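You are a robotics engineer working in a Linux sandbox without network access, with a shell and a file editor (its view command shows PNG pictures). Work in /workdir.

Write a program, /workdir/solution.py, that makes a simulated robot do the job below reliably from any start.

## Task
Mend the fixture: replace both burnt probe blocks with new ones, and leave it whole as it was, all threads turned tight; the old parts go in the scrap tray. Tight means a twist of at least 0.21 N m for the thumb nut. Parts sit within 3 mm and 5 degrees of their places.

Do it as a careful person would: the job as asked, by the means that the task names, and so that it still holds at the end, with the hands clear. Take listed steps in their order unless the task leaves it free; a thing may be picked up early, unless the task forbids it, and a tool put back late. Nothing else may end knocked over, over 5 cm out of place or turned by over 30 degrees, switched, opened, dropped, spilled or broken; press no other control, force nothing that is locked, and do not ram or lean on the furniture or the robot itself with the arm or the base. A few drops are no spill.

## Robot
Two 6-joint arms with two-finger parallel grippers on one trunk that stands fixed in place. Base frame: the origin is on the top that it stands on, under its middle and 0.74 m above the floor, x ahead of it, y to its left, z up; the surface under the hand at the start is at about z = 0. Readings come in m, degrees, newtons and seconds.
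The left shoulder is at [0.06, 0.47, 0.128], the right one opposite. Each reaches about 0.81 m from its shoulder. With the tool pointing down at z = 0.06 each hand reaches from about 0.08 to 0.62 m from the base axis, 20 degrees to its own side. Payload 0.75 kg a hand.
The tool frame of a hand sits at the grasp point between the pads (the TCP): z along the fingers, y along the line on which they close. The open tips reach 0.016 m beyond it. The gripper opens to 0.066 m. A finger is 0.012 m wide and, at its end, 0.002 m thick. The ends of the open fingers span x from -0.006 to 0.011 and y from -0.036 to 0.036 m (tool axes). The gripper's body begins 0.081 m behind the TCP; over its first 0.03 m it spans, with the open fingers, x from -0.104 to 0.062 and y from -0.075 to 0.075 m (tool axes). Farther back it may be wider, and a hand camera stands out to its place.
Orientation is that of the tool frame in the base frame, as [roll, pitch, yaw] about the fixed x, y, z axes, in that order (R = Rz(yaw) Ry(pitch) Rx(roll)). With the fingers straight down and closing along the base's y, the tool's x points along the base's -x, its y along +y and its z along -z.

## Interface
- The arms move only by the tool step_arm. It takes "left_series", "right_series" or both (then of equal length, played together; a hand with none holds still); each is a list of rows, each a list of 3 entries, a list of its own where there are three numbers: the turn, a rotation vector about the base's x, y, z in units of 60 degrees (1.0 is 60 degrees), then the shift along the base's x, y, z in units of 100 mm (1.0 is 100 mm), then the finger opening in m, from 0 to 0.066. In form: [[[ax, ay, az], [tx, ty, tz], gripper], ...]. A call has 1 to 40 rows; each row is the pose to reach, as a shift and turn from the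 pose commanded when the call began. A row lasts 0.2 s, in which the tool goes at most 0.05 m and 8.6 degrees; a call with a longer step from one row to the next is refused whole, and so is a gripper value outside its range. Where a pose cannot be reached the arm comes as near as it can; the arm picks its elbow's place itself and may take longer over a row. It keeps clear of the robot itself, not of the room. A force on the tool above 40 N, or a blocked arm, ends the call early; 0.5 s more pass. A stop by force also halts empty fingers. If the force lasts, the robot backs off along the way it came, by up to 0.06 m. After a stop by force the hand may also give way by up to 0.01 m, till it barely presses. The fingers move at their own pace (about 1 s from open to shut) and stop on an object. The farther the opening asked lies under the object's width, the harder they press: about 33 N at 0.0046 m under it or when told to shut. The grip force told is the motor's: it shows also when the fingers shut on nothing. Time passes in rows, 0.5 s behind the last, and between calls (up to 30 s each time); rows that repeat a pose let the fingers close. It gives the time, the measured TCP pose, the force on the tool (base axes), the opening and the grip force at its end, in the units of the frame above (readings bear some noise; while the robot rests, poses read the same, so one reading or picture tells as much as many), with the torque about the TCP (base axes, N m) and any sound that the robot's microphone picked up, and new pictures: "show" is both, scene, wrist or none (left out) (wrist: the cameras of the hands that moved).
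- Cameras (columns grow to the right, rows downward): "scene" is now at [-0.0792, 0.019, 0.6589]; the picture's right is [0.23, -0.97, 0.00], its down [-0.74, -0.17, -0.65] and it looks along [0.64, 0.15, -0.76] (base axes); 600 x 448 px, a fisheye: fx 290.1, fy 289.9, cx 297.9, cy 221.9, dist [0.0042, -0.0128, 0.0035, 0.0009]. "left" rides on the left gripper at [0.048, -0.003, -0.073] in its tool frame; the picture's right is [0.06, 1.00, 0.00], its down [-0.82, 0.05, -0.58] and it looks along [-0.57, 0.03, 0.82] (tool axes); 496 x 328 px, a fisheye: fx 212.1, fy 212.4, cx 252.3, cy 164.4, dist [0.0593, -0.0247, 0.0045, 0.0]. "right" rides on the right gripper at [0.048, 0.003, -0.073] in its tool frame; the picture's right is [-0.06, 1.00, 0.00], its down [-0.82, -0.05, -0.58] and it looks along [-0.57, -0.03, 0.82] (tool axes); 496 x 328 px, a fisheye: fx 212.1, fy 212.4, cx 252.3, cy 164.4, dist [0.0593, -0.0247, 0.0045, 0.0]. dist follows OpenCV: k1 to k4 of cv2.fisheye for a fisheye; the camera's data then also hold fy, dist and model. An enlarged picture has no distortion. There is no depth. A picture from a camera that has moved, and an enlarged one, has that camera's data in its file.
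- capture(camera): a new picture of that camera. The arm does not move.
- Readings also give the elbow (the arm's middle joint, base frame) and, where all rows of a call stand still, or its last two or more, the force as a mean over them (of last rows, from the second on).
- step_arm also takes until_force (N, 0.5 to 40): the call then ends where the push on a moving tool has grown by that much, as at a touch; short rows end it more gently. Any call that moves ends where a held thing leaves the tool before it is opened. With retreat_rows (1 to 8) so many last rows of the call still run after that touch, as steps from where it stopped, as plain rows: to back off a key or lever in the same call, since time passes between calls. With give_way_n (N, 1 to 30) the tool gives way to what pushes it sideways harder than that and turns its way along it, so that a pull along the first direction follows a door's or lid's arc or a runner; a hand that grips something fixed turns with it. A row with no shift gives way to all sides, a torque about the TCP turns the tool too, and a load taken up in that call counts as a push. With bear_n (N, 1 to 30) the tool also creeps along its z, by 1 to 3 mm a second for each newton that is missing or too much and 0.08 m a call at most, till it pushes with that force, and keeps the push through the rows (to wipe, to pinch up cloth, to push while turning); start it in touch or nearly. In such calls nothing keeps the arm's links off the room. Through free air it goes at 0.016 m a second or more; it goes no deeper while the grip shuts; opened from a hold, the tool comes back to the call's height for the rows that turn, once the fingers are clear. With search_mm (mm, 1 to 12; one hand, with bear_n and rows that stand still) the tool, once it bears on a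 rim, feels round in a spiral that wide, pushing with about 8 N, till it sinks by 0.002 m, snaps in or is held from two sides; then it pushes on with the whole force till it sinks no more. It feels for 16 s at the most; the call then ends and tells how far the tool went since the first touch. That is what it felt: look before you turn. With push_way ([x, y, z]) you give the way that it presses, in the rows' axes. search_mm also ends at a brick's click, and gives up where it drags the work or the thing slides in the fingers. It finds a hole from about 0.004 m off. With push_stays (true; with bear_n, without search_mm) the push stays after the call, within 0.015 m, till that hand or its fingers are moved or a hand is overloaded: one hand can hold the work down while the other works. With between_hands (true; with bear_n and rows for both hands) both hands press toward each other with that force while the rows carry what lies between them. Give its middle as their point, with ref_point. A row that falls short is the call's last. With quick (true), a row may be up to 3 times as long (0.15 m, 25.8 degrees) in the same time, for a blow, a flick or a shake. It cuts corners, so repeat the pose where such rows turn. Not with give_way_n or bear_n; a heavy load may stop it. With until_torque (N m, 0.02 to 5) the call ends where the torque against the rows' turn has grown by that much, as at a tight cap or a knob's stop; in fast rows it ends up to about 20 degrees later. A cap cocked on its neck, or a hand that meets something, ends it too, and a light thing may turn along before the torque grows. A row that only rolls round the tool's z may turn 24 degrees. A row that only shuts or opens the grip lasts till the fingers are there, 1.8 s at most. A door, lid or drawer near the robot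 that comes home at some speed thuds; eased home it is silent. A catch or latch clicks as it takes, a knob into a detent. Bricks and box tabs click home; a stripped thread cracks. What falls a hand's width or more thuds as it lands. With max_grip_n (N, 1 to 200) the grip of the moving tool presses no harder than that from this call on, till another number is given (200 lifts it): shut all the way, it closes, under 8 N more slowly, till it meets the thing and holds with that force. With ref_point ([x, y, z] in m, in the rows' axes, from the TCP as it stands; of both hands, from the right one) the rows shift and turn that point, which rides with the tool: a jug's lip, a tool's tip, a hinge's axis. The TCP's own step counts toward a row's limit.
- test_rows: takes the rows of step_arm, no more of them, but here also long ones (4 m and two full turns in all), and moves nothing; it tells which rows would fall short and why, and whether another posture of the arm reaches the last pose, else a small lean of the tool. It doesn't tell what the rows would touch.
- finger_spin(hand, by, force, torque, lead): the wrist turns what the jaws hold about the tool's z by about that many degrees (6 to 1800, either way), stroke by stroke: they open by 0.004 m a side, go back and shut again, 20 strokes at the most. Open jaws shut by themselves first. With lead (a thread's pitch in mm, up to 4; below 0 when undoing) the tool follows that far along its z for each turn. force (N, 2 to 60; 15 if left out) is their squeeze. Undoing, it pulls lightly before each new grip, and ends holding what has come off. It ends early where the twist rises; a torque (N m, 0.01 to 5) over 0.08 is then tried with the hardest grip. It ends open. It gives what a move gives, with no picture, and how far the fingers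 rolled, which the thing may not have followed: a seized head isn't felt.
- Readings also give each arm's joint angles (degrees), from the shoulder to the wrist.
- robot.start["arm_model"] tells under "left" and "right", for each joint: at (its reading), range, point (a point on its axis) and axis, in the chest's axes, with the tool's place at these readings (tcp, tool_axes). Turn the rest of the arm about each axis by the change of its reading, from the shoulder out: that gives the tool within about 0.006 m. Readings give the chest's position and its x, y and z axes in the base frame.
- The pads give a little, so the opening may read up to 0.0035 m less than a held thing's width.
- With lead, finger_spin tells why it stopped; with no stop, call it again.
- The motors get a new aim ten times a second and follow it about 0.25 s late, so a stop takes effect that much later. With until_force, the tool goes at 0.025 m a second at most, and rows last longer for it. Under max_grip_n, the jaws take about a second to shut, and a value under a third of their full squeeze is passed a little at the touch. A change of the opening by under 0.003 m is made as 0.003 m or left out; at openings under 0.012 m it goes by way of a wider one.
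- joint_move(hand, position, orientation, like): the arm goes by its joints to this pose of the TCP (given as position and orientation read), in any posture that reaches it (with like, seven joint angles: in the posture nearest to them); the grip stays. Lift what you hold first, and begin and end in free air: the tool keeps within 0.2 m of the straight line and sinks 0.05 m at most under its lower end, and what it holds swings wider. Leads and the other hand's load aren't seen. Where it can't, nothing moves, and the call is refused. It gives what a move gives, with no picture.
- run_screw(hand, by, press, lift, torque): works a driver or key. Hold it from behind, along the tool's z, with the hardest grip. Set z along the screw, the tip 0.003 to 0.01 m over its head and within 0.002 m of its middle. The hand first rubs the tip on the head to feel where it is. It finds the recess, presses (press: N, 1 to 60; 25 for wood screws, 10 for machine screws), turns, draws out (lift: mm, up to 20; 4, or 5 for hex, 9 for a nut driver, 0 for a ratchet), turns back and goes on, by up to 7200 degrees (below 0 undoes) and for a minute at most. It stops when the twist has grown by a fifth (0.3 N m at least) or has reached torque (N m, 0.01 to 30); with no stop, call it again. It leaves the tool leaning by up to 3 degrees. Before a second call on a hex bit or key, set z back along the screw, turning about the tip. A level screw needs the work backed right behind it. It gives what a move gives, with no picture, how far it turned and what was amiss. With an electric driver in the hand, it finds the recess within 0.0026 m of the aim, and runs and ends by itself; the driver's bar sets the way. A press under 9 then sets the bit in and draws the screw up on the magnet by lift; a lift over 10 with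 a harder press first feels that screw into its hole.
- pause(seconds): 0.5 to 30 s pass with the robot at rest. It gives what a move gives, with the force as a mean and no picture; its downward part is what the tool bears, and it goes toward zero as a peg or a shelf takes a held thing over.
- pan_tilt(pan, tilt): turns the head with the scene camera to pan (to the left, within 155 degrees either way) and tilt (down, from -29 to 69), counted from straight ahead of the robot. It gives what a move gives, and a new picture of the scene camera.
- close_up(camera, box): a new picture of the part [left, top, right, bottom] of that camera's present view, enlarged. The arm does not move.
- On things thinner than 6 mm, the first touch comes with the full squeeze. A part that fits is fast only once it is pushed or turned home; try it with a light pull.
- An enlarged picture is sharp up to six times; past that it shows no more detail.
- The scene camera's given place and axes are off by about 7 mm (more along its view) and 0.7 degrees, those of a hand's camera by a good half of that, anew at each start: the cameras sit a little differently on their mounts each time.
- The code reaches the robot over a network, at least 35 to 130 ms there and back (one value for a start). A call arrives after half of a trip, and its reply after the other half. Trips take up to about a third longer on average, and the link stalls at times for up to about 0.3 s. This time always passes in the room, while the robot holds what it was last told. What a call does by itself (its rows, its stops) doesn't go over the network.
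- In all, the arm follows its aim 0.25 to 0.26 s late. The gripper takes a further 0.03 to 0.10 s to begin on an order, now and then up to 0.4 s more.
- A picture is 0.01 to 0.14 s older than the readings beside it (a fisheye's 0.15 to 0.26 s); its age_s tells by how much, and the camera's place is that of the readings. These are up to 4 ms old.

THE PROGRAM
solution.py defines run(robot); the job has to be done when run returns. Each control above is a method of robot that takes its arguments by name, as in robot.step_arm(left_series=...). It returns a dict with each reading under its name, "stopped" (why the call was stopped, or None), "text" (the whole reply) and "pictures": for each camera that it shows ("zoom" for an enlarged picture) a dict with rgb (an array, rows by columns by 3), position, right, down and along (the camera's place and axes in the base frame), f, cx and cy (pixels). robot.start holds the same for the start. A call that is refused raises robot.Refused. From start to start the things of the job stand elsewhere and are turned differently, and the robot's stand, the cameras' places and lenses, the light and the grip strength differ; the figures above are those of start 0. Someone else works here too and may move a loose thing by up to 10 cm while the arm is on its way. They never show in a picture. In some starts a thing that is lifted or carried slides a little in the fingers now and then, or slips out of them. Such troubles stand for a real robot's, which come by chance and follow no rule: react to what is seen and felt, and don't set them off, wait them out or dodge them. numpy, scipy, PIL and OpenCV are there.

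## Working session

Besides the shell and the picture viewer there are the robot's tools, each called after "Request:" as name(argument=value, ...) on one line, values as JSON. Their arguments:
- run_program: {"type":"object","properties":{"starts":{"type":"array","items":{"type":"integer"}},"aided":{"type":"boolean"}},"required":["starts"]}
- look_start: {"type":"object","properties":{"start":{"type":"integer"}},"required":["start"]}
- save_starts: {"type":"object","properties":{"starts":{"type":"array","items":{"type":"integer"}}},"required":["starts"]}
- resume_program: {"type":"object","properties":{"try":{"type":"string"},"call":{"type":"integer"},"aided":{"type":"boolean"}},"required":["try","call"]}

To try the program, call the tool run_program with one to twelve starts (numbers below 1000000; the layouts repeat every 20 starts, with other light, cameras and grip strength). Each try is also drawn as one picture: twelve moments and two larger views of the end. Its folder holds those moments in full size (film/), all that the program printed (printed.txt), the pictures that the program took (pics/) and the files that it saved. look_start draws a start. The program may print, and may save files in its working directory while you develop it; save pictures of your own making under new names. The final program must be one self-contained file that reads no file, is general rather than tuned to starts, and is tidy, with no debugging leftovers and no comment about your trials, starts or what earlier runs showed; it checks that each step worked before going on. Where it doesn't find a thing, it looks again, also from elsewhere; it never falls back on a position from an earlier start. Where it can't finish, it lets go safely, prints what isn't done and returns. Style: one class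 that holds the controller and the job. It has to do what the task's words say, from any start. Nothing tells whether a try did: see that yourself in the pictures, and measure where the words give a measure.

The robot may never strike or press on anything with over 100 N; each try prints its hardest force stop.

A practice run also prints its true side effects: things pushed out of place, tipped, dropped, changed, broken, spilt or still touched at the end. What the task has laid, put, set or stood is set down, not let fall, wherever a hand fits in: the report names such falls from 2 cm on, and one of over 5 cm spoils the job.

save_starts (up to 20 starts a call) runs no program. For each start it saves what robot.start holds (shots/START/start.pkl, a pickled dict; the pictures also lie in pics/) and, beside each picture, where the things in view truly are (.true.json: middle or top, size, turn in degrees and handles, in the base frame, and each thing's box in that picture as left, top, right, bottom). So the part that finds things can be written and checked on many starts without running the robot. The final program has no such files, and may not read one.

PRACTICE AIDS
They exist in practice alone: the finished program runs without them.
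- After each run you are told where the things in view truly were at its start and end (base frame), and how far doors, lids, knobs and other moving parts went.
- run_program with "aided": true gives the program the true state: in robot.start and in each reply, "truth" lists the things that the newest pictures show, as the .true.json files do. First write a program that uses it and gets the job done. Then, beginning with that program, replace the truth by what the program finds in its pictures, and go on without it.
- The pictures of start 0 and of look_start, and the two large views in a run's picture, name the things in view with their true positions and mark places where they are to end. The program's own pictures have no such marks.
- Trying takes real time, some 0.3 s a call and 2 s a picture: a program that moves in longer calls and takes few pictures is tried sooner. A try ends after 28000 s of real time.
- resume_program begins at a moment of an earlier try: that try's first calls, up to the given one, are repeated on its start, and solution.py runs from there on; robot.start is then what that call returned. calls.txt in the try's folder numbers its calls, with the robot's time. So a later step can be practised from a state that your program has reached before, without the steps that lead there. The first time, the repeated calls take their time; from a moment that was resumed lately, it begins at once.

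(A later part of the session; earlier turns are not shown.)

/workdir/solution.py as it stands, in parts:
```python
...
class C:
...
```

View /workdir/pics/m.png

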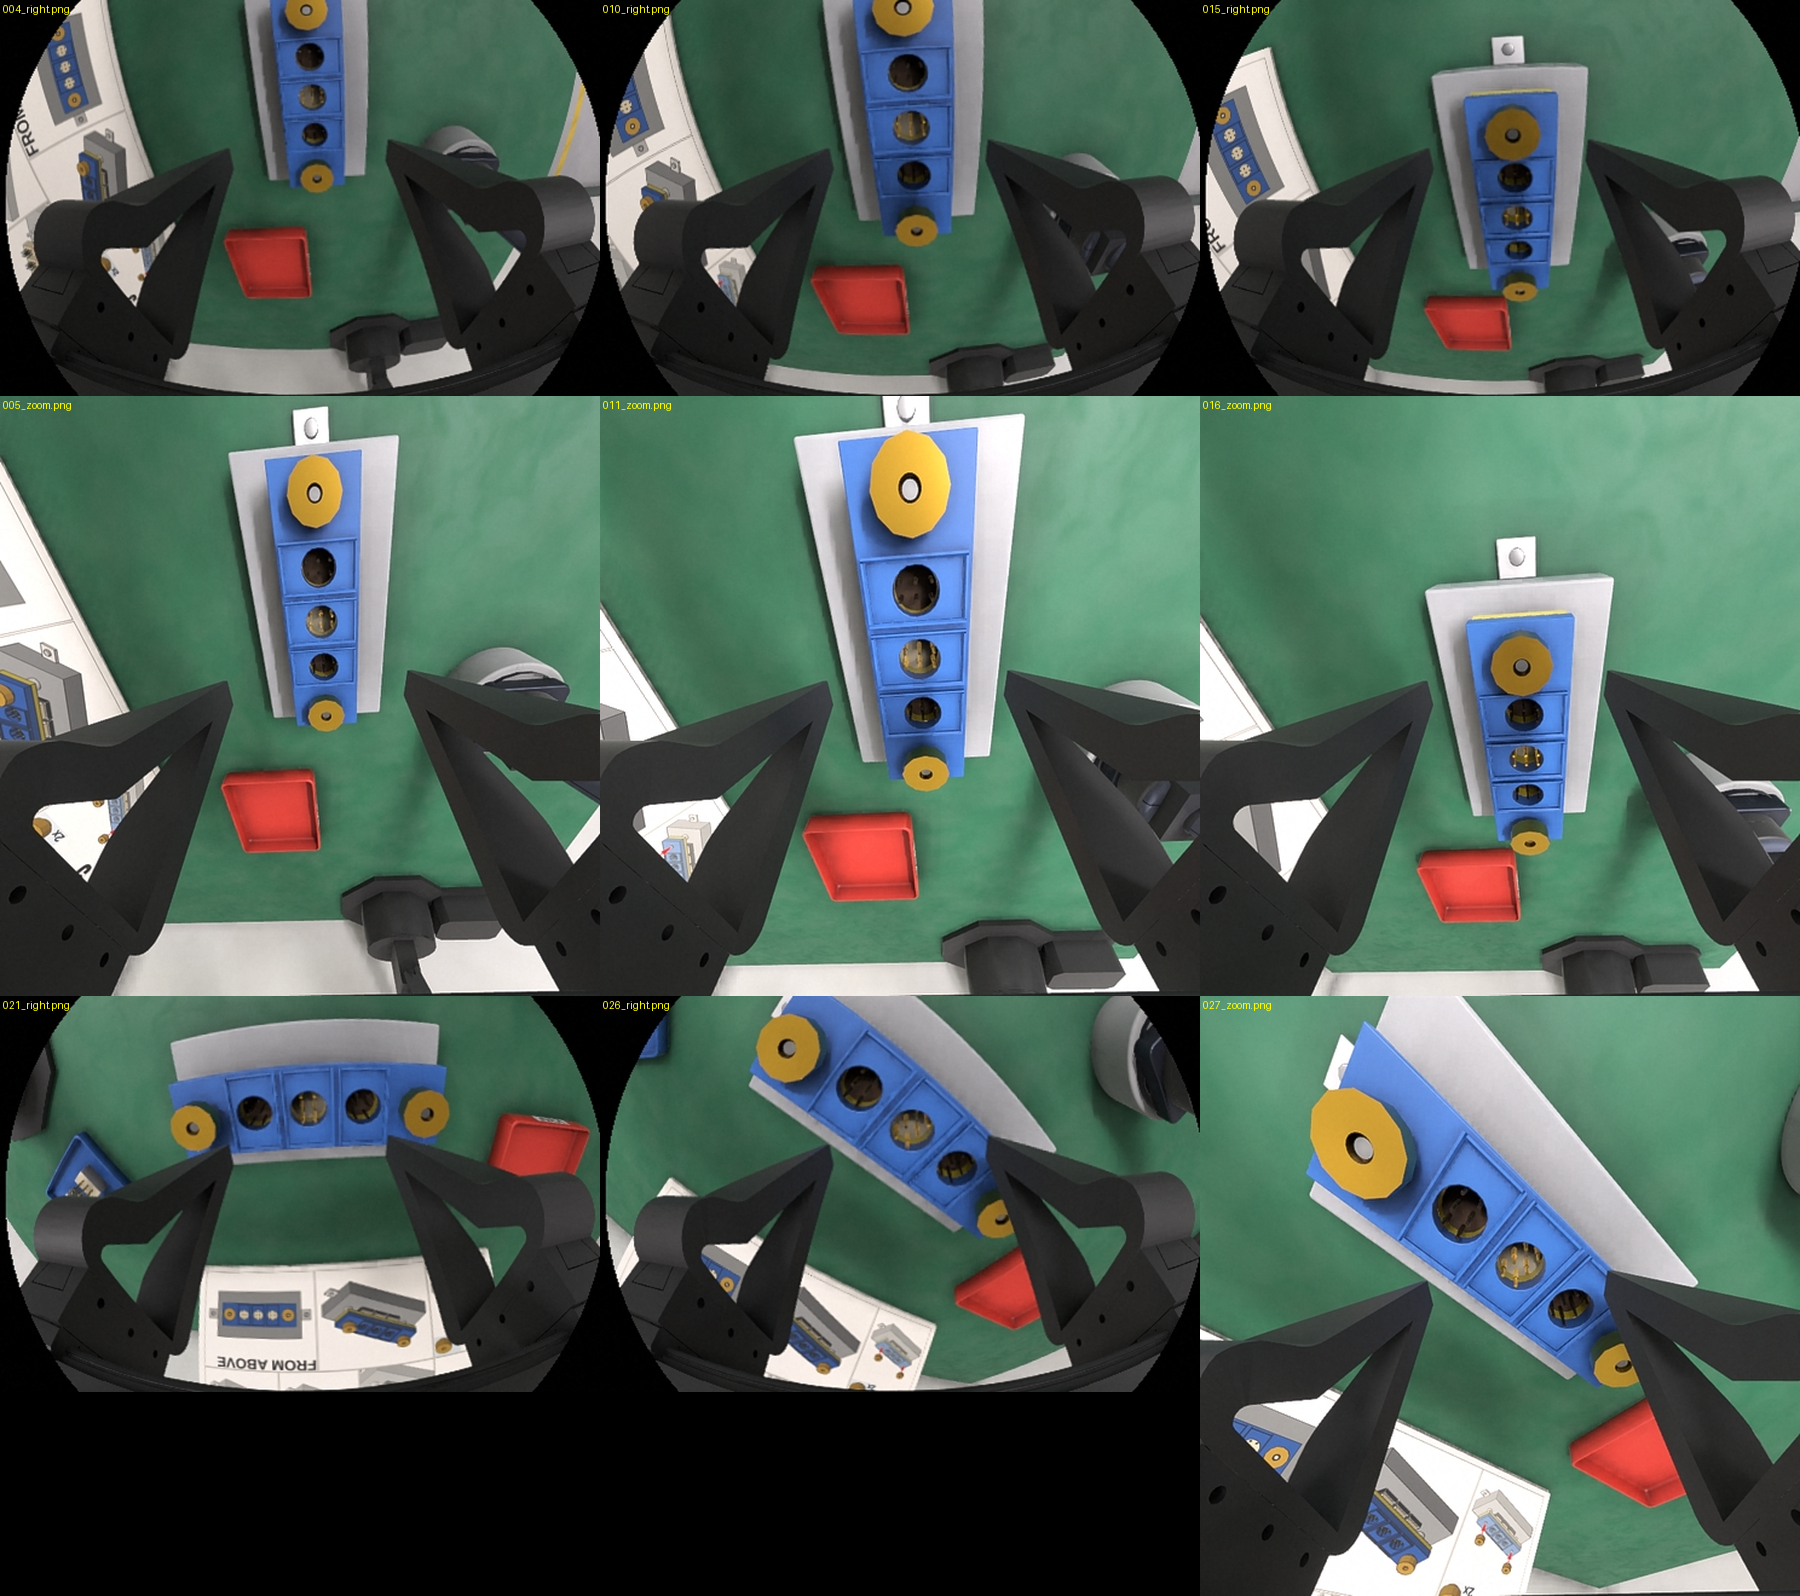

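```bash
cd /workdir; cat > dev/vis.py <<'EOF'
import numpy as np, cv2
from scipy.spatial.transform import Rotation as Rot

def pose(p=(0,0,0), R=None):
    T=np.eye(4); T[:3,3]=p
    if R is not None: T[:3,:3]=R
    return T
def turn_z(deg): return Rot.from_euler('z',deg,degrees=True).as_matrix()
def apply(T,P): return np.asarray(P)@T[:3,:3].T+T[:3,3]
inv=np.linalg.inv
def twist(v): return pose(v[:3],Rot.from_rotvec(v[3:]).as_matrix())
def untwist(T): return np.r_[T[:3,3],Rot.from_matrix(T[:3,:3]).as_rotvec()]
def show(T):
    v=untwist(T); return np.round(np.r_[v[:3]*1000,np.degrees(v[3:])],2)

def cam_pose(pic):
    U,_,V=np.linalg.svd(np.array([pic['right'],pic['down'],pic['along']]).T)
    return pose(pic['position'],U@V)
def project(pic,P):
    P=np.asarray(P,float)
    if 'dist' in pic:
        r=np.hypot(P[...,0],P[...,1])+1e-12
        t=np.arctan2(r,P[...,2]); k=pic['dist']
        s=t*(1+k[0]*t**2+k[1]*t**4+k[2]*t**6+k[3]*t**8)/r
    else:
        s=1/np.maximum(P[...,2],1e-4)
    return np.stack([pic['cx']+pic['f']*s*P[...,0],pic['cy']+pic.get('fy',pic['f'])*s*P[...,1]],-1)
def rays(pic,uv):
    uv=np.asarray(uv,float)
    x=(uv[...,0]-pic['cx'])/pic['f']; y=(uv[...,1]-pic['cy'])/pic.get('fy',pic['f'])
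    if 'dist' not in pic:
        d=np.stack([x,y,np.ones_like(x)],-1); return d/np.linalg.norm(d,axis=-1,keepdims=True)
    r=np.hypot(x,y)+1e-12; t=r.copy(); k=pic['dist']
    for _ in range(8): t=r/(1+k[0]*t**2+k[1]*t**4+k[2]*t**6+k[3]*t**8)
    return np.stack([np.sin(t)*x/r,np.sin(t)*y/r,np.cos(t)],-1)
def on_plane(pic,C,uv,z,axis=2):
    d=rays(pic,uv)@C[:3,:3].T
    return C[:3,3]+d*((z-C[axis,3])/d[...,axis])[...,None]
EOF
cat > tmp.py <<'EOF'
import sys; sys.path.insert(0,'dev')
from vis import *
import pickle
from PIL import Image
log=pickle.load(open('runs/003_start0/log.pkl','rb'))
z=[r['pictures']['zoom'] for n,k,r in log if n=='close_up']
print(log[4][2].keys())
for i in (1,2):
    im=cv2.resize(z[i]['rgb'],None,fx=2,fy=2,interpolation=cv2.INTER_CUBIC)
    Image.fromarray(im).save(f'pics/a{i}.png')
EOF
python3 tmp.py
```

```text
dict_keys(['stopped', 'text', '1.09 times; it has an f, cx and cy of its own', 'pictures'])
```

View /workdir/pics/a2.png

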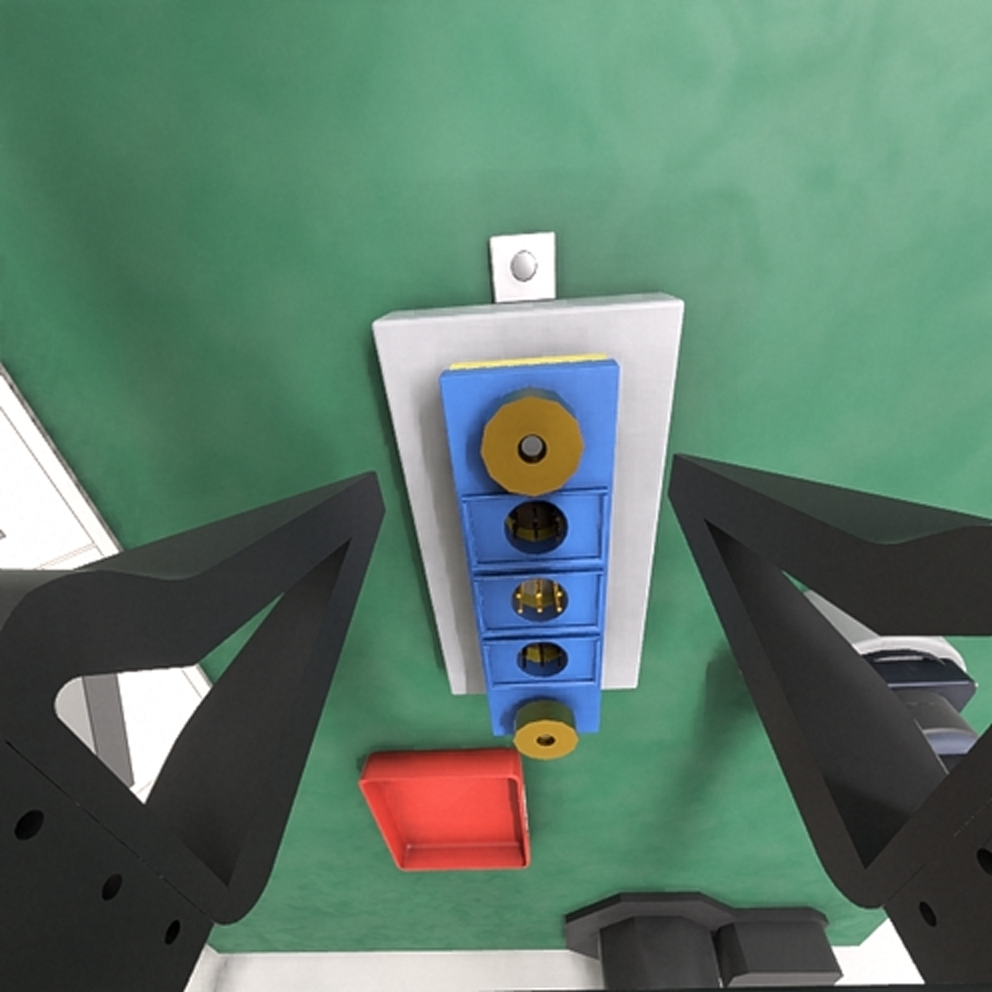

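```bash
cd /workdir; cat > tmp.py <<'EOF'
import sys; sys.path.insert(0,'dev')
from vis import *
import pickle
from scipy.optimize import least_squares
log=pickle.load(open('runs/003_start0/log.pkl','rb'))
z=[r['pictures']['zoom'] for n,k,r in log if n=='close_up'][2]
P=np.array([[.027,-.088,.067],[-.027,-.088,.067],[.027,.088,.067],[-.027,.088,.067],[0,-.07,.083],[0,.07,.083]])+[.175,-.1,0]
uv=(np.array([[440,376],[619,366],[493,736],[599,733],[532,446],[546,740]])+.5)/2-.5
C0=cam_pose(z)
r=least_squares(lambda v:(project(z,apply(inv(C0@twist(v)),P))-uv).ravel(),np.zeros(6))
C=C0@twist(r.x); print(r.fun.round(2)); print(show(C0),show(C),show(inv(C0)@C))
for zz in (.028,.03):
  print((on_plane(z,C,(np.array([[372,322],[684,300],[453,694],[638,688]])+.5)/2-.5,zz)-[.175,-.1,0]).round(4))
print((on_plane(z,C,(np.array([[391,311],[662,292],[490,236],[555,232]])+.5)/2-.5,0)-[.175,-.1,0]).round(4))
print((on_plane(z,C,(np.array([[502,527],[568,527],[535,502],[535,553],[511,600],[569,600],[540,579],[540,621]])+.5)/2-.5,.067)-[.175,-.1,0]).round(4))
print((on_plane(z,C,(np.array([[481,446],[584,446],[518,446],[546,446]])+.5)/2-.5,.083)-[.175,-.1,0]).round(4))
EOF
python3 tmp.py
```

```text
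[ 0.24  0.13 -0.14 -0.51  0.18 -0.03 -0.22  0.11  0.01  0.33 -0.13  0.01]
[ 172.   -216.8   204.1     4.8   170.43   54.48] [ 174.18 -217.26  216.17    4.92  170.35   51.8 ] [ -2.21   6.73 -10.02   1.6   -0.89  -0.2 ]
[[ 0.0563 -0.1003  0.028 ]
 [-0.0555 -0.1005  0.028 ]
 [ 0.0549  0.1002  0.028 ]
 [-0.0556  0.0999  0.028 ]]
[[ 0.0557 -0.1005  0.03  ]
 [-0.0549 -0.1006  0.03  ]
 [ 0.0544  0.0979  0.03  ]
 [-0.0551  0.0976  0.03  ]]
[[ 0.056  -0.1013  0.    ]
 [-0.0544 -0.1013  0.    ]
 [ 0.0127 -0.1239  0.    ]
 [-0.012  -0.1236  0.    ]]
[[ 0.0125 -0.0346  0.067 ]
 [-0.0117 -0.0333  0.067 ]
 [-0.     -0.0441  0.067 ]
 [ 0.0009 -0.0226  0.067 ]
 [ 0.0116 -0.0004  0.067 ]
 [-0.012   0.0008  0.067 ]
 [-0.0006 -0.0104  0.067 ]
 [ 0.0002  0.0114  0.067 ]]
[[ 0.0151 -0.0711  0.083 ]
 [-0.0153 -0.0693  0.083 ]
 [ 0.0041 -0.0704  0.083 ]
 [-0.0041 -0.07    0.083 ]]
```

```bash
cd /workdir; cat >> dev/vis.py <<'EOF'

from scipy.spatial import ConvexHull
from scipy.ndimage import gaussian_filter1d, uniform_filter1d

def ramp(x,a,b): return np.clip((x-a)/(b-a),0,1)
def hue_map(rgb,name):
    c=np.asarray(rgb,np.float32)+8
    r,g,b=np.log(c[...,0]),np.log(c[...,1]),np.log(c[...,2])
    lum=c.mean(-1)-8
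    if name=='blue': return ramp(b-g,.12,.3)*ramp(b-r,.3,.5)
    if name=='gold': return ramp(g-b,.25,.45)*ramp(r-g,-.25,-.08)
    if name=='green': return ramp(g-r,.15,.3)*ramp(b-g,.08,-.05)
    if name=='red': return ramp(r-g,.55,.8)*ramp(g-b,.6,.4)
    if name=='pale': return ramp(np.abs(r-g),.3,.18)*ramp(np.abs(b-g),.4,.27)*ramp(lum,45,70)
    if name=='dark': return ramp(lum,62,48)*ramp(g-r,.3,.15)*ramp(b-r,.5,.3)
def rect(sx,sy,x=0,y=0): return np.array([[-1,-1],[1,-1],[1,1],[-1,1]])*[sx/2,sy/2]+[x,y]
def ring(d,x=0,y=0,n=24):
    a=np.arange(n)*2*np.pi/n; return np.c_[np.cos(a),np.sin(a)]*d/2+[x,y]
def prism(poly,z0,z1,hue,holes=(),bottom=True):
    e=np.roll(poly,-1,0)-poly; n=np.c_[e[:,1],-e[:,0]]/np.linalg.norm(e,axis=1)[:,None]
    planes=np.r_[np.c_[n,np.zeros(len(n)),-(n*poly).sum(1)],[[0,0,1,-z1],[0,0,-1,z0]]]
    return dict(poly=poly,z0=z0,z1=z1,hue=hue,holes=holes,planes=planes,bottom=bottom)
def placed(planes,T): return planes@inv(T)
def hidden(P,eye,bodies,margin=0):
    out=np.zeros(len(P),bool)
    for pl in bodies:
        a=P@pl[:,:3].T+pl[:,3]-margin; b=pl[:,:3]@eye+pl[:,3]-margin
        t=a/np.where(np.abs(a-b)<1e-12,1e-12,a-b)
        enter=np.where((a>0)&(b<=0),t,0).max(1); leave=np.where((a<=0)&(b>0),t,1).min(1)
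        out|=~((a>0)&(b>0)).any(1)&(enter<leave)
    return out
def edges(s,eye,step):
    """rows: point, tangent, inward, kind (1 outline, 0 crease, 2 hole)"""
    rows=[]
    def add(a,b,inward,kind):
        a,b=np.array(a),np.array(b); L=np.linalg.norm(b-a); n=max(1,int(round(L/step)))
        P=a+np.outer((np.arange(n)+.5)/n,b-a)
        rows.append(np.c_[P,np.tile(np.r_[(b-a)/L,inward,kind],(n,1))])
    V,z0,z1,N=s['poly'],s['z0'],s['z1'],s['planes'][:-2,:3]
    facing=s['planes'][:,:3]@eye+s['planes'][:,3]
    side=facing[:-2]>0; n=len(V)
    for i in range(n):
        a,b=V[i],V[(i+1)%n]
        for z,up,seen in ((z1,1,facing[-2]>0),(z0,-1,facing[-1]>0)):
            if up<0 and not s['bottom']: continue
            if seen and not side[i]: add([*a,z],[*b,z],-N[i],1)
            elif side[i] and not seen: add([*a,z],[*b,z],[0,0,-up],1)
            elif seen:
                if facing[i]/np.linalg.norm(eye-[*a,z])*(z1-z0)>.002: add([*a,z],[*b,z],-N[i],0)
        if side[i]!=side[i-1]:
            w=(b if side[i] else V[i-1])-a
            add([*a,z0],[*a,z1],[*w/np.linalg.norm(w),0],1)
    if facing[-2]>0:
        for h in s['holes']:
            for a,b in zip(h,np.roll(h,-1,0)):
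                w=(a+b)/2-h.mean(0); add([*a,z1],[*b,z1],[*w/np.linalg.norm(w),0],2)
    return np.concatenate(rows)
def samples(pic,M,solids,screens,step):
    """M: object in camera"""
    eye=inv(M)[:3,3]; own=[s['planes'] for s in solids]; out=[]; hues=[]
    for k,s in enumerate(solids):
        if s['hue'] is None: continue
        e=edges(s,eye,step)
        P=e[:,:3]; v=eye-P; Q=P+.0008*v/np.linalg.norm(v,axis=1)[:,None]+.0003*e[:,6:9]
        e=e[~hidden(Q,eye,own[:k]+own[k+1:])&~hidden(apply(M,Q),np.zeros(3),screens)]
        out.append(e); hues+=[s['hue']]*len(e)
    e=np.concatenate(out); hues=np.array(hues)
    Pc=apply(M,e[:,:3]); uv=project(pic,Pc)
    t=project(pic,apply(M,e[:,:3]+1e-4*e[:,3:6]))-uv; t/=np.linalg.norm(t,axis=1)[:,None]+1e-12
    n=np.c_[-t[:,1],t[:,0]]
    n*=np.where(((project(pic,apply(M,e[:,:3]+1e-4*e[:,6:9]))-uv)*n).sum(1)>0,-1,1)[:,None]
    h,w=pic['rgb'].shape[:2]
    ok=(Pc[:,2]>.01)&(uv[:,0]>4)&(uv[:,0]<w-5)&(uv[:,1]>4)&(uv[:,1]<h-5)
    return e[ok,:3],uv[ok],t[ok],n[ok],e[ok,9],hues[ok]
def find_edges(pic,uv,t,n,kind,hues,reach):
    s=np.arange(-int(2*reach)-10,int(2*reach)+11)*.5
    img=pic['rgb'].astype(np.float32); prof=0
    for k in (-1,0,1):
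        g=(uv[:,None]+s[None,:,None]*n[:,None]+k*t[:,None]).astype(np.float32)
        prof=prof+cv2.remap(img,g[...,0],g[...,1],cv2.INTER_LINEAR,borderMode=cv2.BORDER_REPLICATE)/3
    grad=np.linalg.norm(gaussian_filter1d(prof,1.2,axis=1,order=1),axis=2)*2
    m=np.zeros(grad.shape)
    for h in set(hues): m[hues==h]=hue_map(prof[hues==h],h)
    m=uniform_filter1d(m,5,axis=1)
    inside,outside=np.roll(m,5,1),np.roll(m,-5,1)
    gate=np.where(kind[:,None]==1,np.maximum(inside-outside,.15*inside),.5*inside+.5*np.maximum(inside-outside,0))
    peak=(grad>=np.roll(grad,1,1))&(grad>np.roll(grad,-1,1))&(np.abs(s)<=reach)
    score=peak*gate*grad/(grad+12)*(grad>4)
    j=np.clip((score*np.exp(-.5*(s/reach)**2)).argmax(1),1,len(s)-2); i=np.arange(len(j))
    a,b,c=grad[i,j-1],grad[i,j],grad[i,j+1]
    d=s[j]+.25*np.clip((a-c)/np.minimum(a-2*b+c,-1e-6),-2,2)
    return d,score[i,j]
def fit(views,solids,T0,sigma,reach=(24,14,8,4,2.5,2.5),step=.003,start=None):
    """views: (pic, C, screens). T0 prior object pose; sigma: 6 sds in the object frame"""
    T=T0 if start is None else start; W=np.diag(1/np.asarray(sigma,float)**2)
    for r in reach:
        data=[]
        for pic,C,screens in views:
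            P,uv,t,n,kind,hues=samples(pic,inv(C)@T,solids,screens,step)
            if len(P):
                d,sc=find_edges(pic,uv,t,n,kind,hues,r)
                data.append((pic,inv(C),P,n,(uv*n).sum(1)+d,sc))
        if not data: return T,dict(share=0,n=0,rms=9)
        sc=np.concatenate([d[5] for d in data])
        def res(T): return np.concatenate([(project(pic,apply(Ci@T,P))*n).sum(1)-o for pic,Ci,P,n,o,_ in data])
        for scale in (r/1.5,r/2.5,r/4,r/4):
            e=res(T); J=np.stack([(res(T@twist(np.eye(6)[k]*1e-5))-e)/1e-5 for k in range(6)],1)
            w=sc/(1+(e/scale)**2)**2/(2*max(scale,.6))**2
            H=J.T@(J*w[:,None])+W
            T=T@twist(-np.linalg.solve(H,J.T@(w*e)+W@untwist(inv(T0)@T)))
    e=res(T); good=(np.abs(e)<1.2)&(sc>.1)
    return T,dict(share=good.mean(),n=int(good.sum()),rms=float(np.sqrt(np.mean(e[good]**2))) if good.any() else 9,cov=inv(H),e=e,sc=sc,data=data)
def draw(pic,C,T,solids,screens=(),k=2,im=None,step=.003):
    if im is None: im=cv2.resize(pic['rgb'],None,fx=k,fy=k,interpolation=cv2.INTER_CUBIC)
    P,uv,t,n,kind,hues=samples(pic,inv(C)@T,solids,screens,step)
    if len(P)==0: return im
    d,sc=find_edges(pic,uv,t,n,kind,hues,2.5)
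    for p,dd,s in zip(uv,d,sc):
        col=(0,255,0) if abs(dd)<.6 and s>.1 else (255,255,0) if abs(dd)<1.2 and s>.1 else (255,0,0)
        cv2.circle(im,tuple(np.round(((p+.5)*k-.5)*16).astype(int)),20,col,-1,cv2.LINE_AA,4)
    return im
EOF
cat > tmp.py <<'EOF'
import sys; sys.path.insert(0,'dev')
from vis import *
import pickle,time
from PIL import Image
log=pickle.load(open('runs/003_start0/log.pkl','rb'))
S=[prism(rect(.11,.2),0,.029,'pale'),prism(rect(.05,.176),.049,.057,'gold'),prism(rect(.054,.176),.057,.067,'blue',[ring(.024,0,y) for y in(-.034,0,.034)]),
   prism(rect(.052,.1),.067,.0685,None)]+[prism(ring(.0303,0,y),.067,.083,'gold',[ring(.0082,0,y,8)],False) for y in (-.07,.07)]
S=S[:3]+S[4:]
F=pose([.175,-.1,0]); ims=[]
for n,k,r in log:
    if 'right_position' in r: last=r
    if n in('capture','close_up'):
        pic=list(r['pictures'].values())[0]; C=cam_pose(pic); t=time.time()
        T,q=fit([(pic,C,[])],S,F,[.02]*3+[.1]*3)
        Tt=pose(last['right_position'],Rot.from_euler('xyz',last['right_orientation'],degrees=True).as_matrix())
        true=F@inv(T)@Tt
        print(n,'dpos',((true-Tt)[:3,3]*1000).round(1),'drot',show(F@inv(T))[3:],round(q['share'],2),q['n'],round(q['rms'],2),round(time.time()-t,2), show(inv(Tt)@C))
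        ims.append(draw(pic,C,T,S))
Image.fromarray(np.vstack([np.hstack([ims[1],ims[3]]),np.hstack([ims[6],ims[8]])])).save('pics/m.png')
EOF
python3 tmp.py
```

```text
capture dpos [ 3.7 -2.3  9. ] drot [-0.85 -0.43 -0.55] 0.96 379 0.41 0.09 [ 46.44   2.97 -73.87 -26.94 -28.62  90.24]
close_up dpos [ 4.  -3.4  8.8] drot [-0.65 -0.43 -0.61] 0.94 446 0.37 0.09 [ 46.44   2.97 -73.87 -26.94 -28.62  90.24]
capture dpos [ 3.6 -1.6  9. ] drot [-0.82 -0.43 -0.37] 0.92 354 0.38 0.08 [ 46.54   3.06 -74.05 -26.89 -28.55  90.23]
close_up dpos [ 3.7 -2.9  8.8] drot [-0.59 -0.48 -0.4 ] 0.94 447 0.4 0.09 [ 46.44   3.06 -74.05 -26.89 -28.55  90.23]
capture dpos [ 3.5 -3.4  8.2] drot [-0.69 -0.37 -0.35] 0.89 519 0.41 0.11 [ 46.7    3.16 -73.85 -26.88 -28.61  90.19]
close_up dpos [ 3.7 -3.4  8.4] drot [-0.73 -0.41 -0.36] 0.96 559 0.37 0.11 [ 46.7    3.16 -73.85 -26.88 -28.61  90.19]
capture dpos [ 0.6 -3.8  8.9] drot [-0.33 -0.81 -0.44] 0.88 399 0.41 0.09 [ 48.06   4.13 -73.93 -26.99 -28.53  90.26]
close_up dpos [ 0.4 -4.1  8.7] drot [-0.43 -0.7  -0.48] 0.86 393 0.4 0.09 [ 47.96   4.23 -73.93 -27.04 -28.5   90.26]
capture dpos [ 2.4 -3.7  8.9] drot [-0.47 -0.4  -0.4 ] 0.85 348 0.47 0.09 [ 47.11   3.94 -73.8  -26.93 -28.54  90.26]
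close_up dpos [ 2.3 -4.2  8.7] drot [-0.3  -0.44 -0.36] 0.8 353 0.43 0.09 [ 47.11   3.94 -73.7  -26.92 -28.54  90.26]
```

View /workdir/pics/m.png

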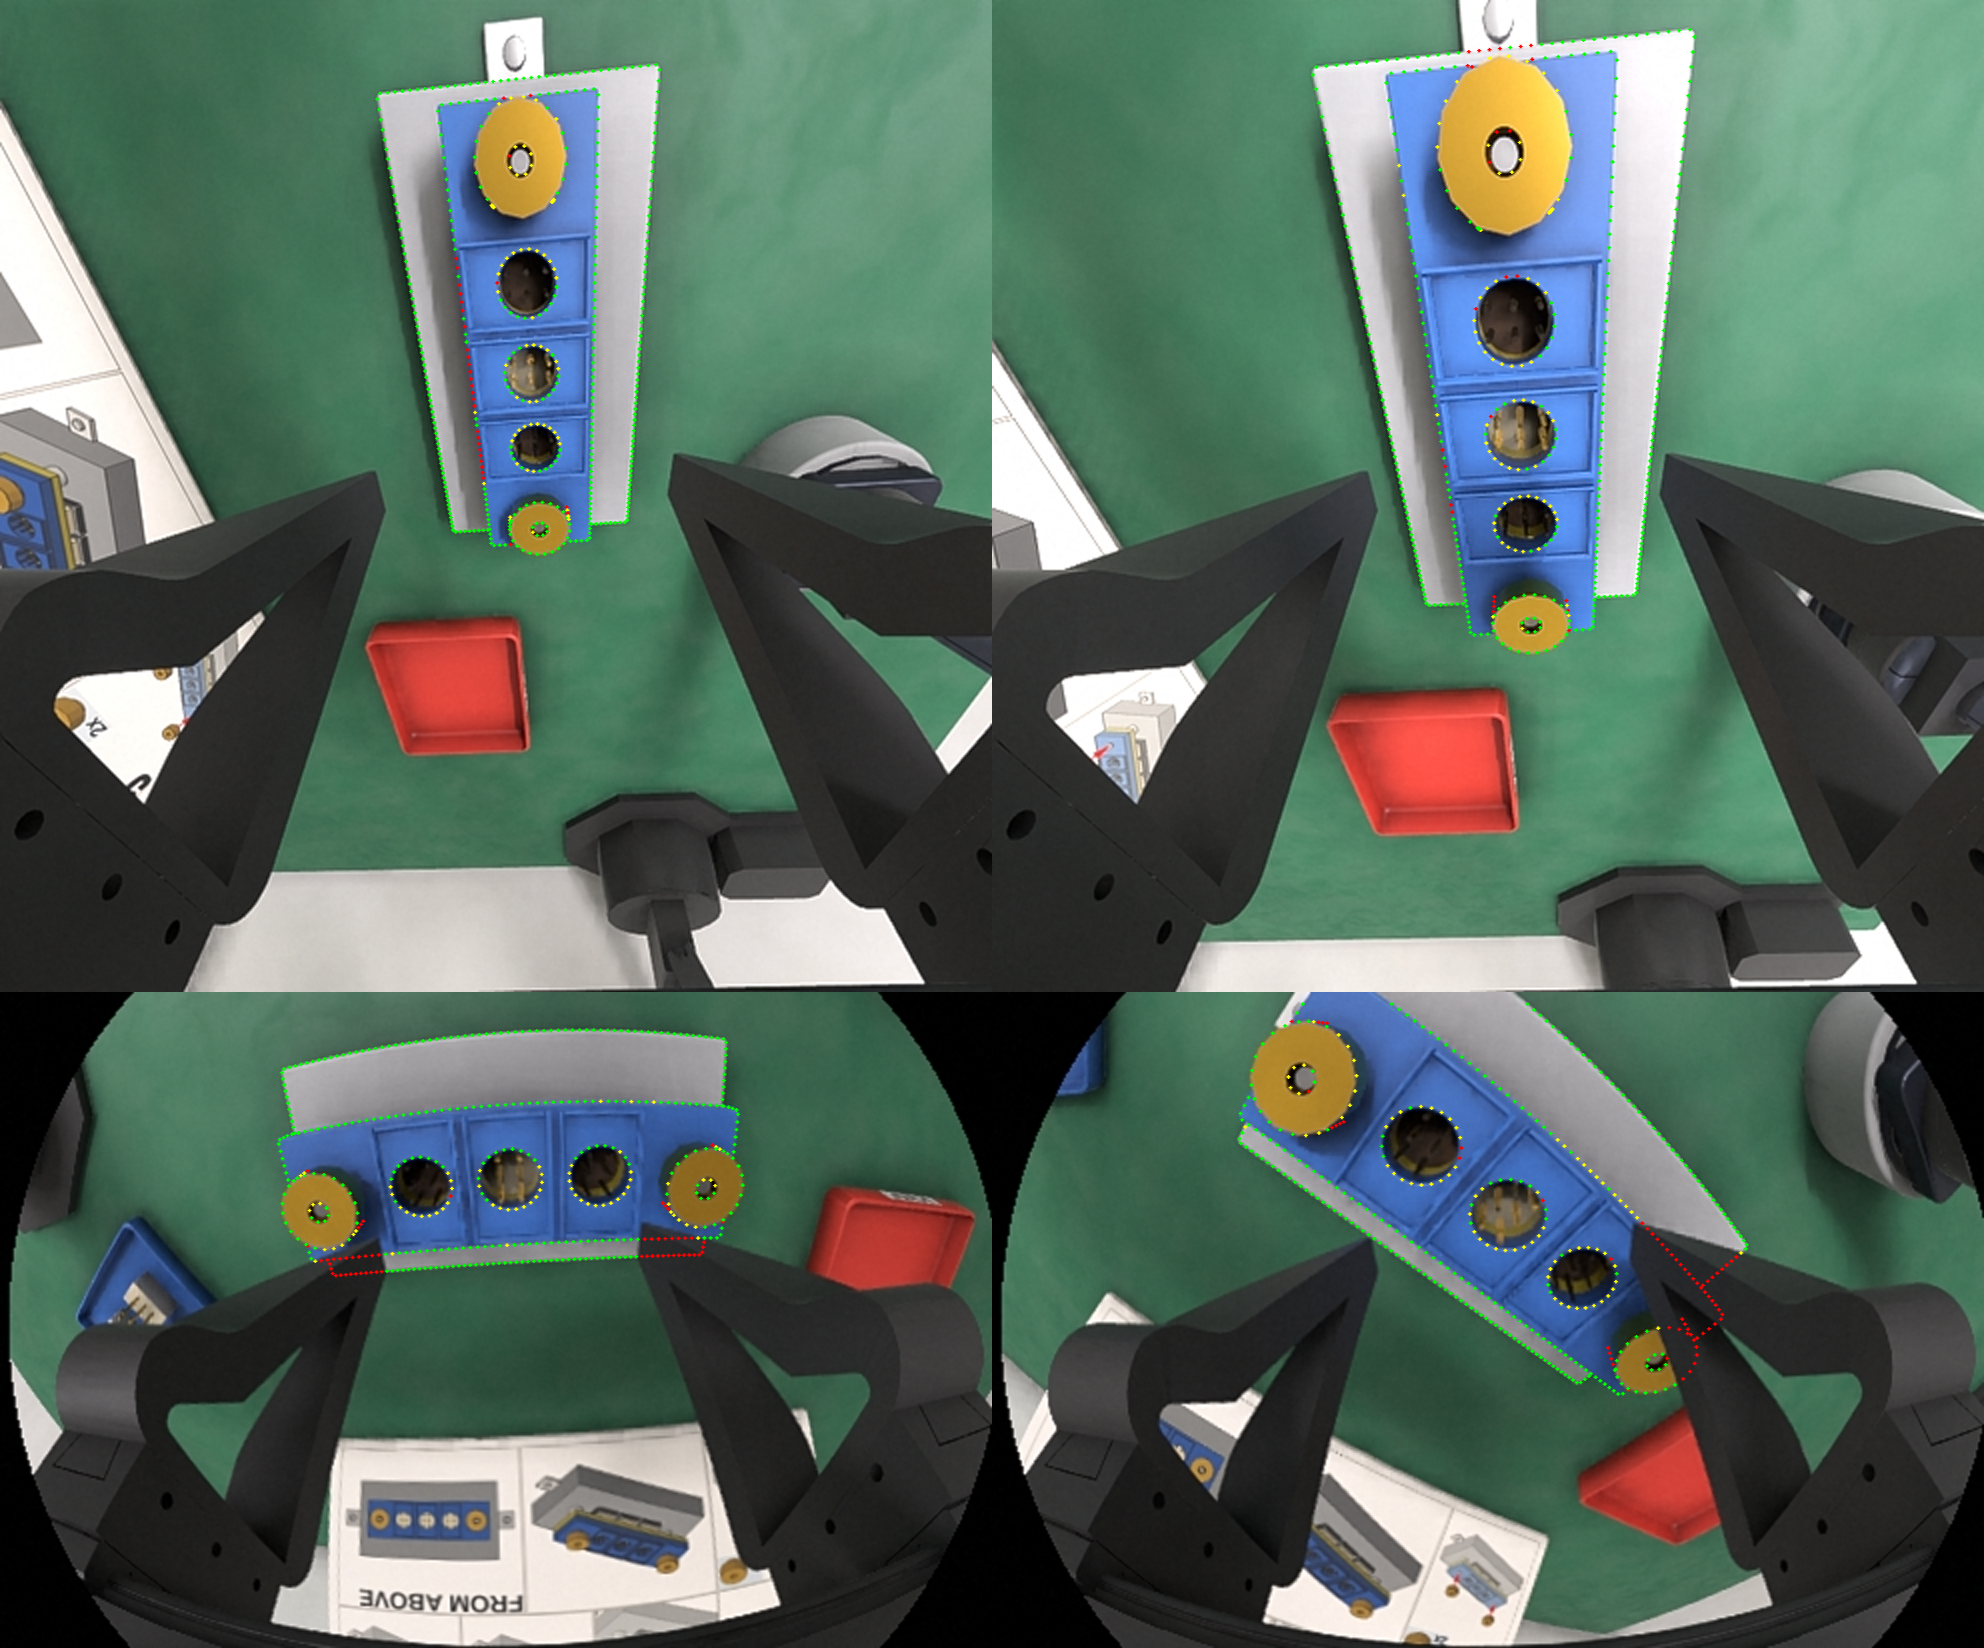

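```bash
cd /workdir; cat > dev/ctl.py <<'EOF'
import numpy as np, pickle
from vis import *
def down(psi): return turn_z(psi)@np.diag([-1.,1,-1])
IDX=[0,1,3,4,5,6]
class C:
    def __init__(s,robot):
        s.robot=robot; s.r=robot.start; s.log=[]; s.grip={h:s.r[h+'_grip_width'] for h in('left','right')}
        s.model=robot.start.get('arm_model') or pickle.load(open('/workdir/shots/0/start.pkl','rb'))['arm_model']
        s.cmd={h:s.pose(h) for h in('left','right')}
    def pose(s,h):
        return pose(s.r[h+'_position'], Rot.from_euler('xyz',s.r[h+'_orientation'],degrees=True).as_matrix())
    def jac(s,h):
        m=s.model[h]; T=np.eye(4); q=np.radians(np.array(s.r[h+'_joint angles'])-m['at']); cols=[]
        for j in IDX:
            a,p=np.array(m['axis'][j]),np.array(m['point'][j]); a=a/np.linalg.norm(a)
            cols.append((T[:3,:3]@a,apply(T,p)))
            R=Rot.from_rotvec(a*q[j]).as_matrix(); T=T@pose(p-R@p,R)
        tcp=apply(T,m['tcp'])
        return np.array([np.r_[np.cross(a,tcp-p),a] for a,p in cols]).T
    def diff(s,A,B):
        return np.r_[A[:3,3]-B[:3,3],Rot.from_matrix(A[:3,:3]@B[:3,:3].T).as_rotvec()]
    def call(s,name,**k):
        r=getattr(s.robot,name)(**k)
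        if 'right_position' in r: s.r=r
        s.log.append((name,k,r))
        return r
    def rows(s,h,V,**k):
        V=np.array(V,float)
        rows=[[list(v[3:]/np.radians(60)),list(v[:3]*10),s.grip[h]] for v in V]
        r=s.call('step_arm',**{h+'_series':rows},**k)
        c=s.cmd[h]; s.cmd[h]=pose(c[:3,3]+V[-1,:3],Rot.from_rotvec(V[-1,3:]).as_matrix()@c[:3,:3])
        return r
    def line(s,v,speed=.03):
        n=int(max(1,np.ceil(np.linalg.norm(v[:3])/speed),np.ceil(np.degrees(np.linalg.norm(v[3:]))/8)))
        return [np.array(v)*i/n for i in range(1,n+1)]
    def rel(s,h,v,speed=.03,hold=0,**k):
        v=np.r_[v,np.zeros(6-len(v))]
        return s.rows(h,s.line(v,speed)+[v]*hold,**k)
    def goto(s,h,T,it=2):
        for i in range(it): s.rel(h,s.diff(T,s.pose(h)))
    def lag(s,h): return np.degrees(np.linalg.solve(s.jac(h),s.diff(s.cmd[h],s.pose(h))))
    def save(s): pickle.dump(s.log,open('log.pkl','wb'))
EOF
cat > solution.py <<'EOF'
import sys; sys.path.insert(0,'/workdir/dev')
from ctl import *
np.set_printoptions(precision=2,suppress=True,linewidth=150)
def run(robot):
    c=C(robot); rng=np.random.default_rng(0)
    F=np.array([t for t in robot.start['truth'] if t['name']=='nest plate'][0]['centre'])*[1,1,0]
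    c.goto('left',pose([.25,.4,.25],down(0)),1)
    h='right'
    c.goto(h,pose(F+[0,0,.16],down(90)))
    print(c.r[h+'_joint angles'])
    for amp,sp in ((2,.03),(2,.002),(.5,.03)):
      for sg in (1,-1,-1,1):
        v=c.jac(h)@np.radians(np.array([1,1,-1,1,1,1])*amp*sg)
        c.rel(h,v,sp); print('amp',amp*sg,sp,c.lag(h),c.r[h+'_wrist_force'],c.jac(h).T@np.r_[c.r[h+'_wrist_force'],c.r[h+'_wrist_torque']])
    D=np.radians([.25,.3,-.3,.4,.4,.3])
    for name,amps in (('plain',[]),('alt1',[a*(-1)**i for i,a in enumerate(np.linspace(3,.3,12))]),('alt2',np.repeat([a*(-1)**i for i,a in enumerate(np.linspace(2,.4,10))],2)),('alt1s',[a*(-1)**i for i,a in enumerate(np.linspace(3,.5,6))])):
        E=[]
        for i in range(6):
            v=np.r_[rng.normal(0,.003,3),0,0,0]; w=c.jac(h)@D
            c.rows(h,[v+a*w for a in amps]+[v]); E.append(np.r_[c.diff(c.pose(h),c.cmd[h])[:3]*1000,c.lag(h)])
        print(name,np.mean(E,0),np.std(E,0))
    for h,psi in (('right',90),('left',-90)):
        if h=='left': c.goto('right',pose([.25,-.4,.25],down(0)),1)
        for off,g,ps in (([0,0,.13],.066,psi),([0,0,.11],.03,psi),([0,0,.11],.0,0),([0,.07*np.sign(-psi),.11],.066,psi),([0,.07*np.sign(-psi),.11],.066,0),([0,.1*np.sign(-psi),.2],.066,psi)):
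            c.grip[h]=g
            c.goto(h,pose(F+off,down(ps)),1); c.rel(h,[0,0,0],hold=3)
            c.call('close_up',camera=h,box=[98,0,398,300])
            if ps==psi and off[1]==0 or g==0: c.call('close_up',camera=h,box=[168,90,328,250])
    c.save()
EOF
```

```text
(no output)
```

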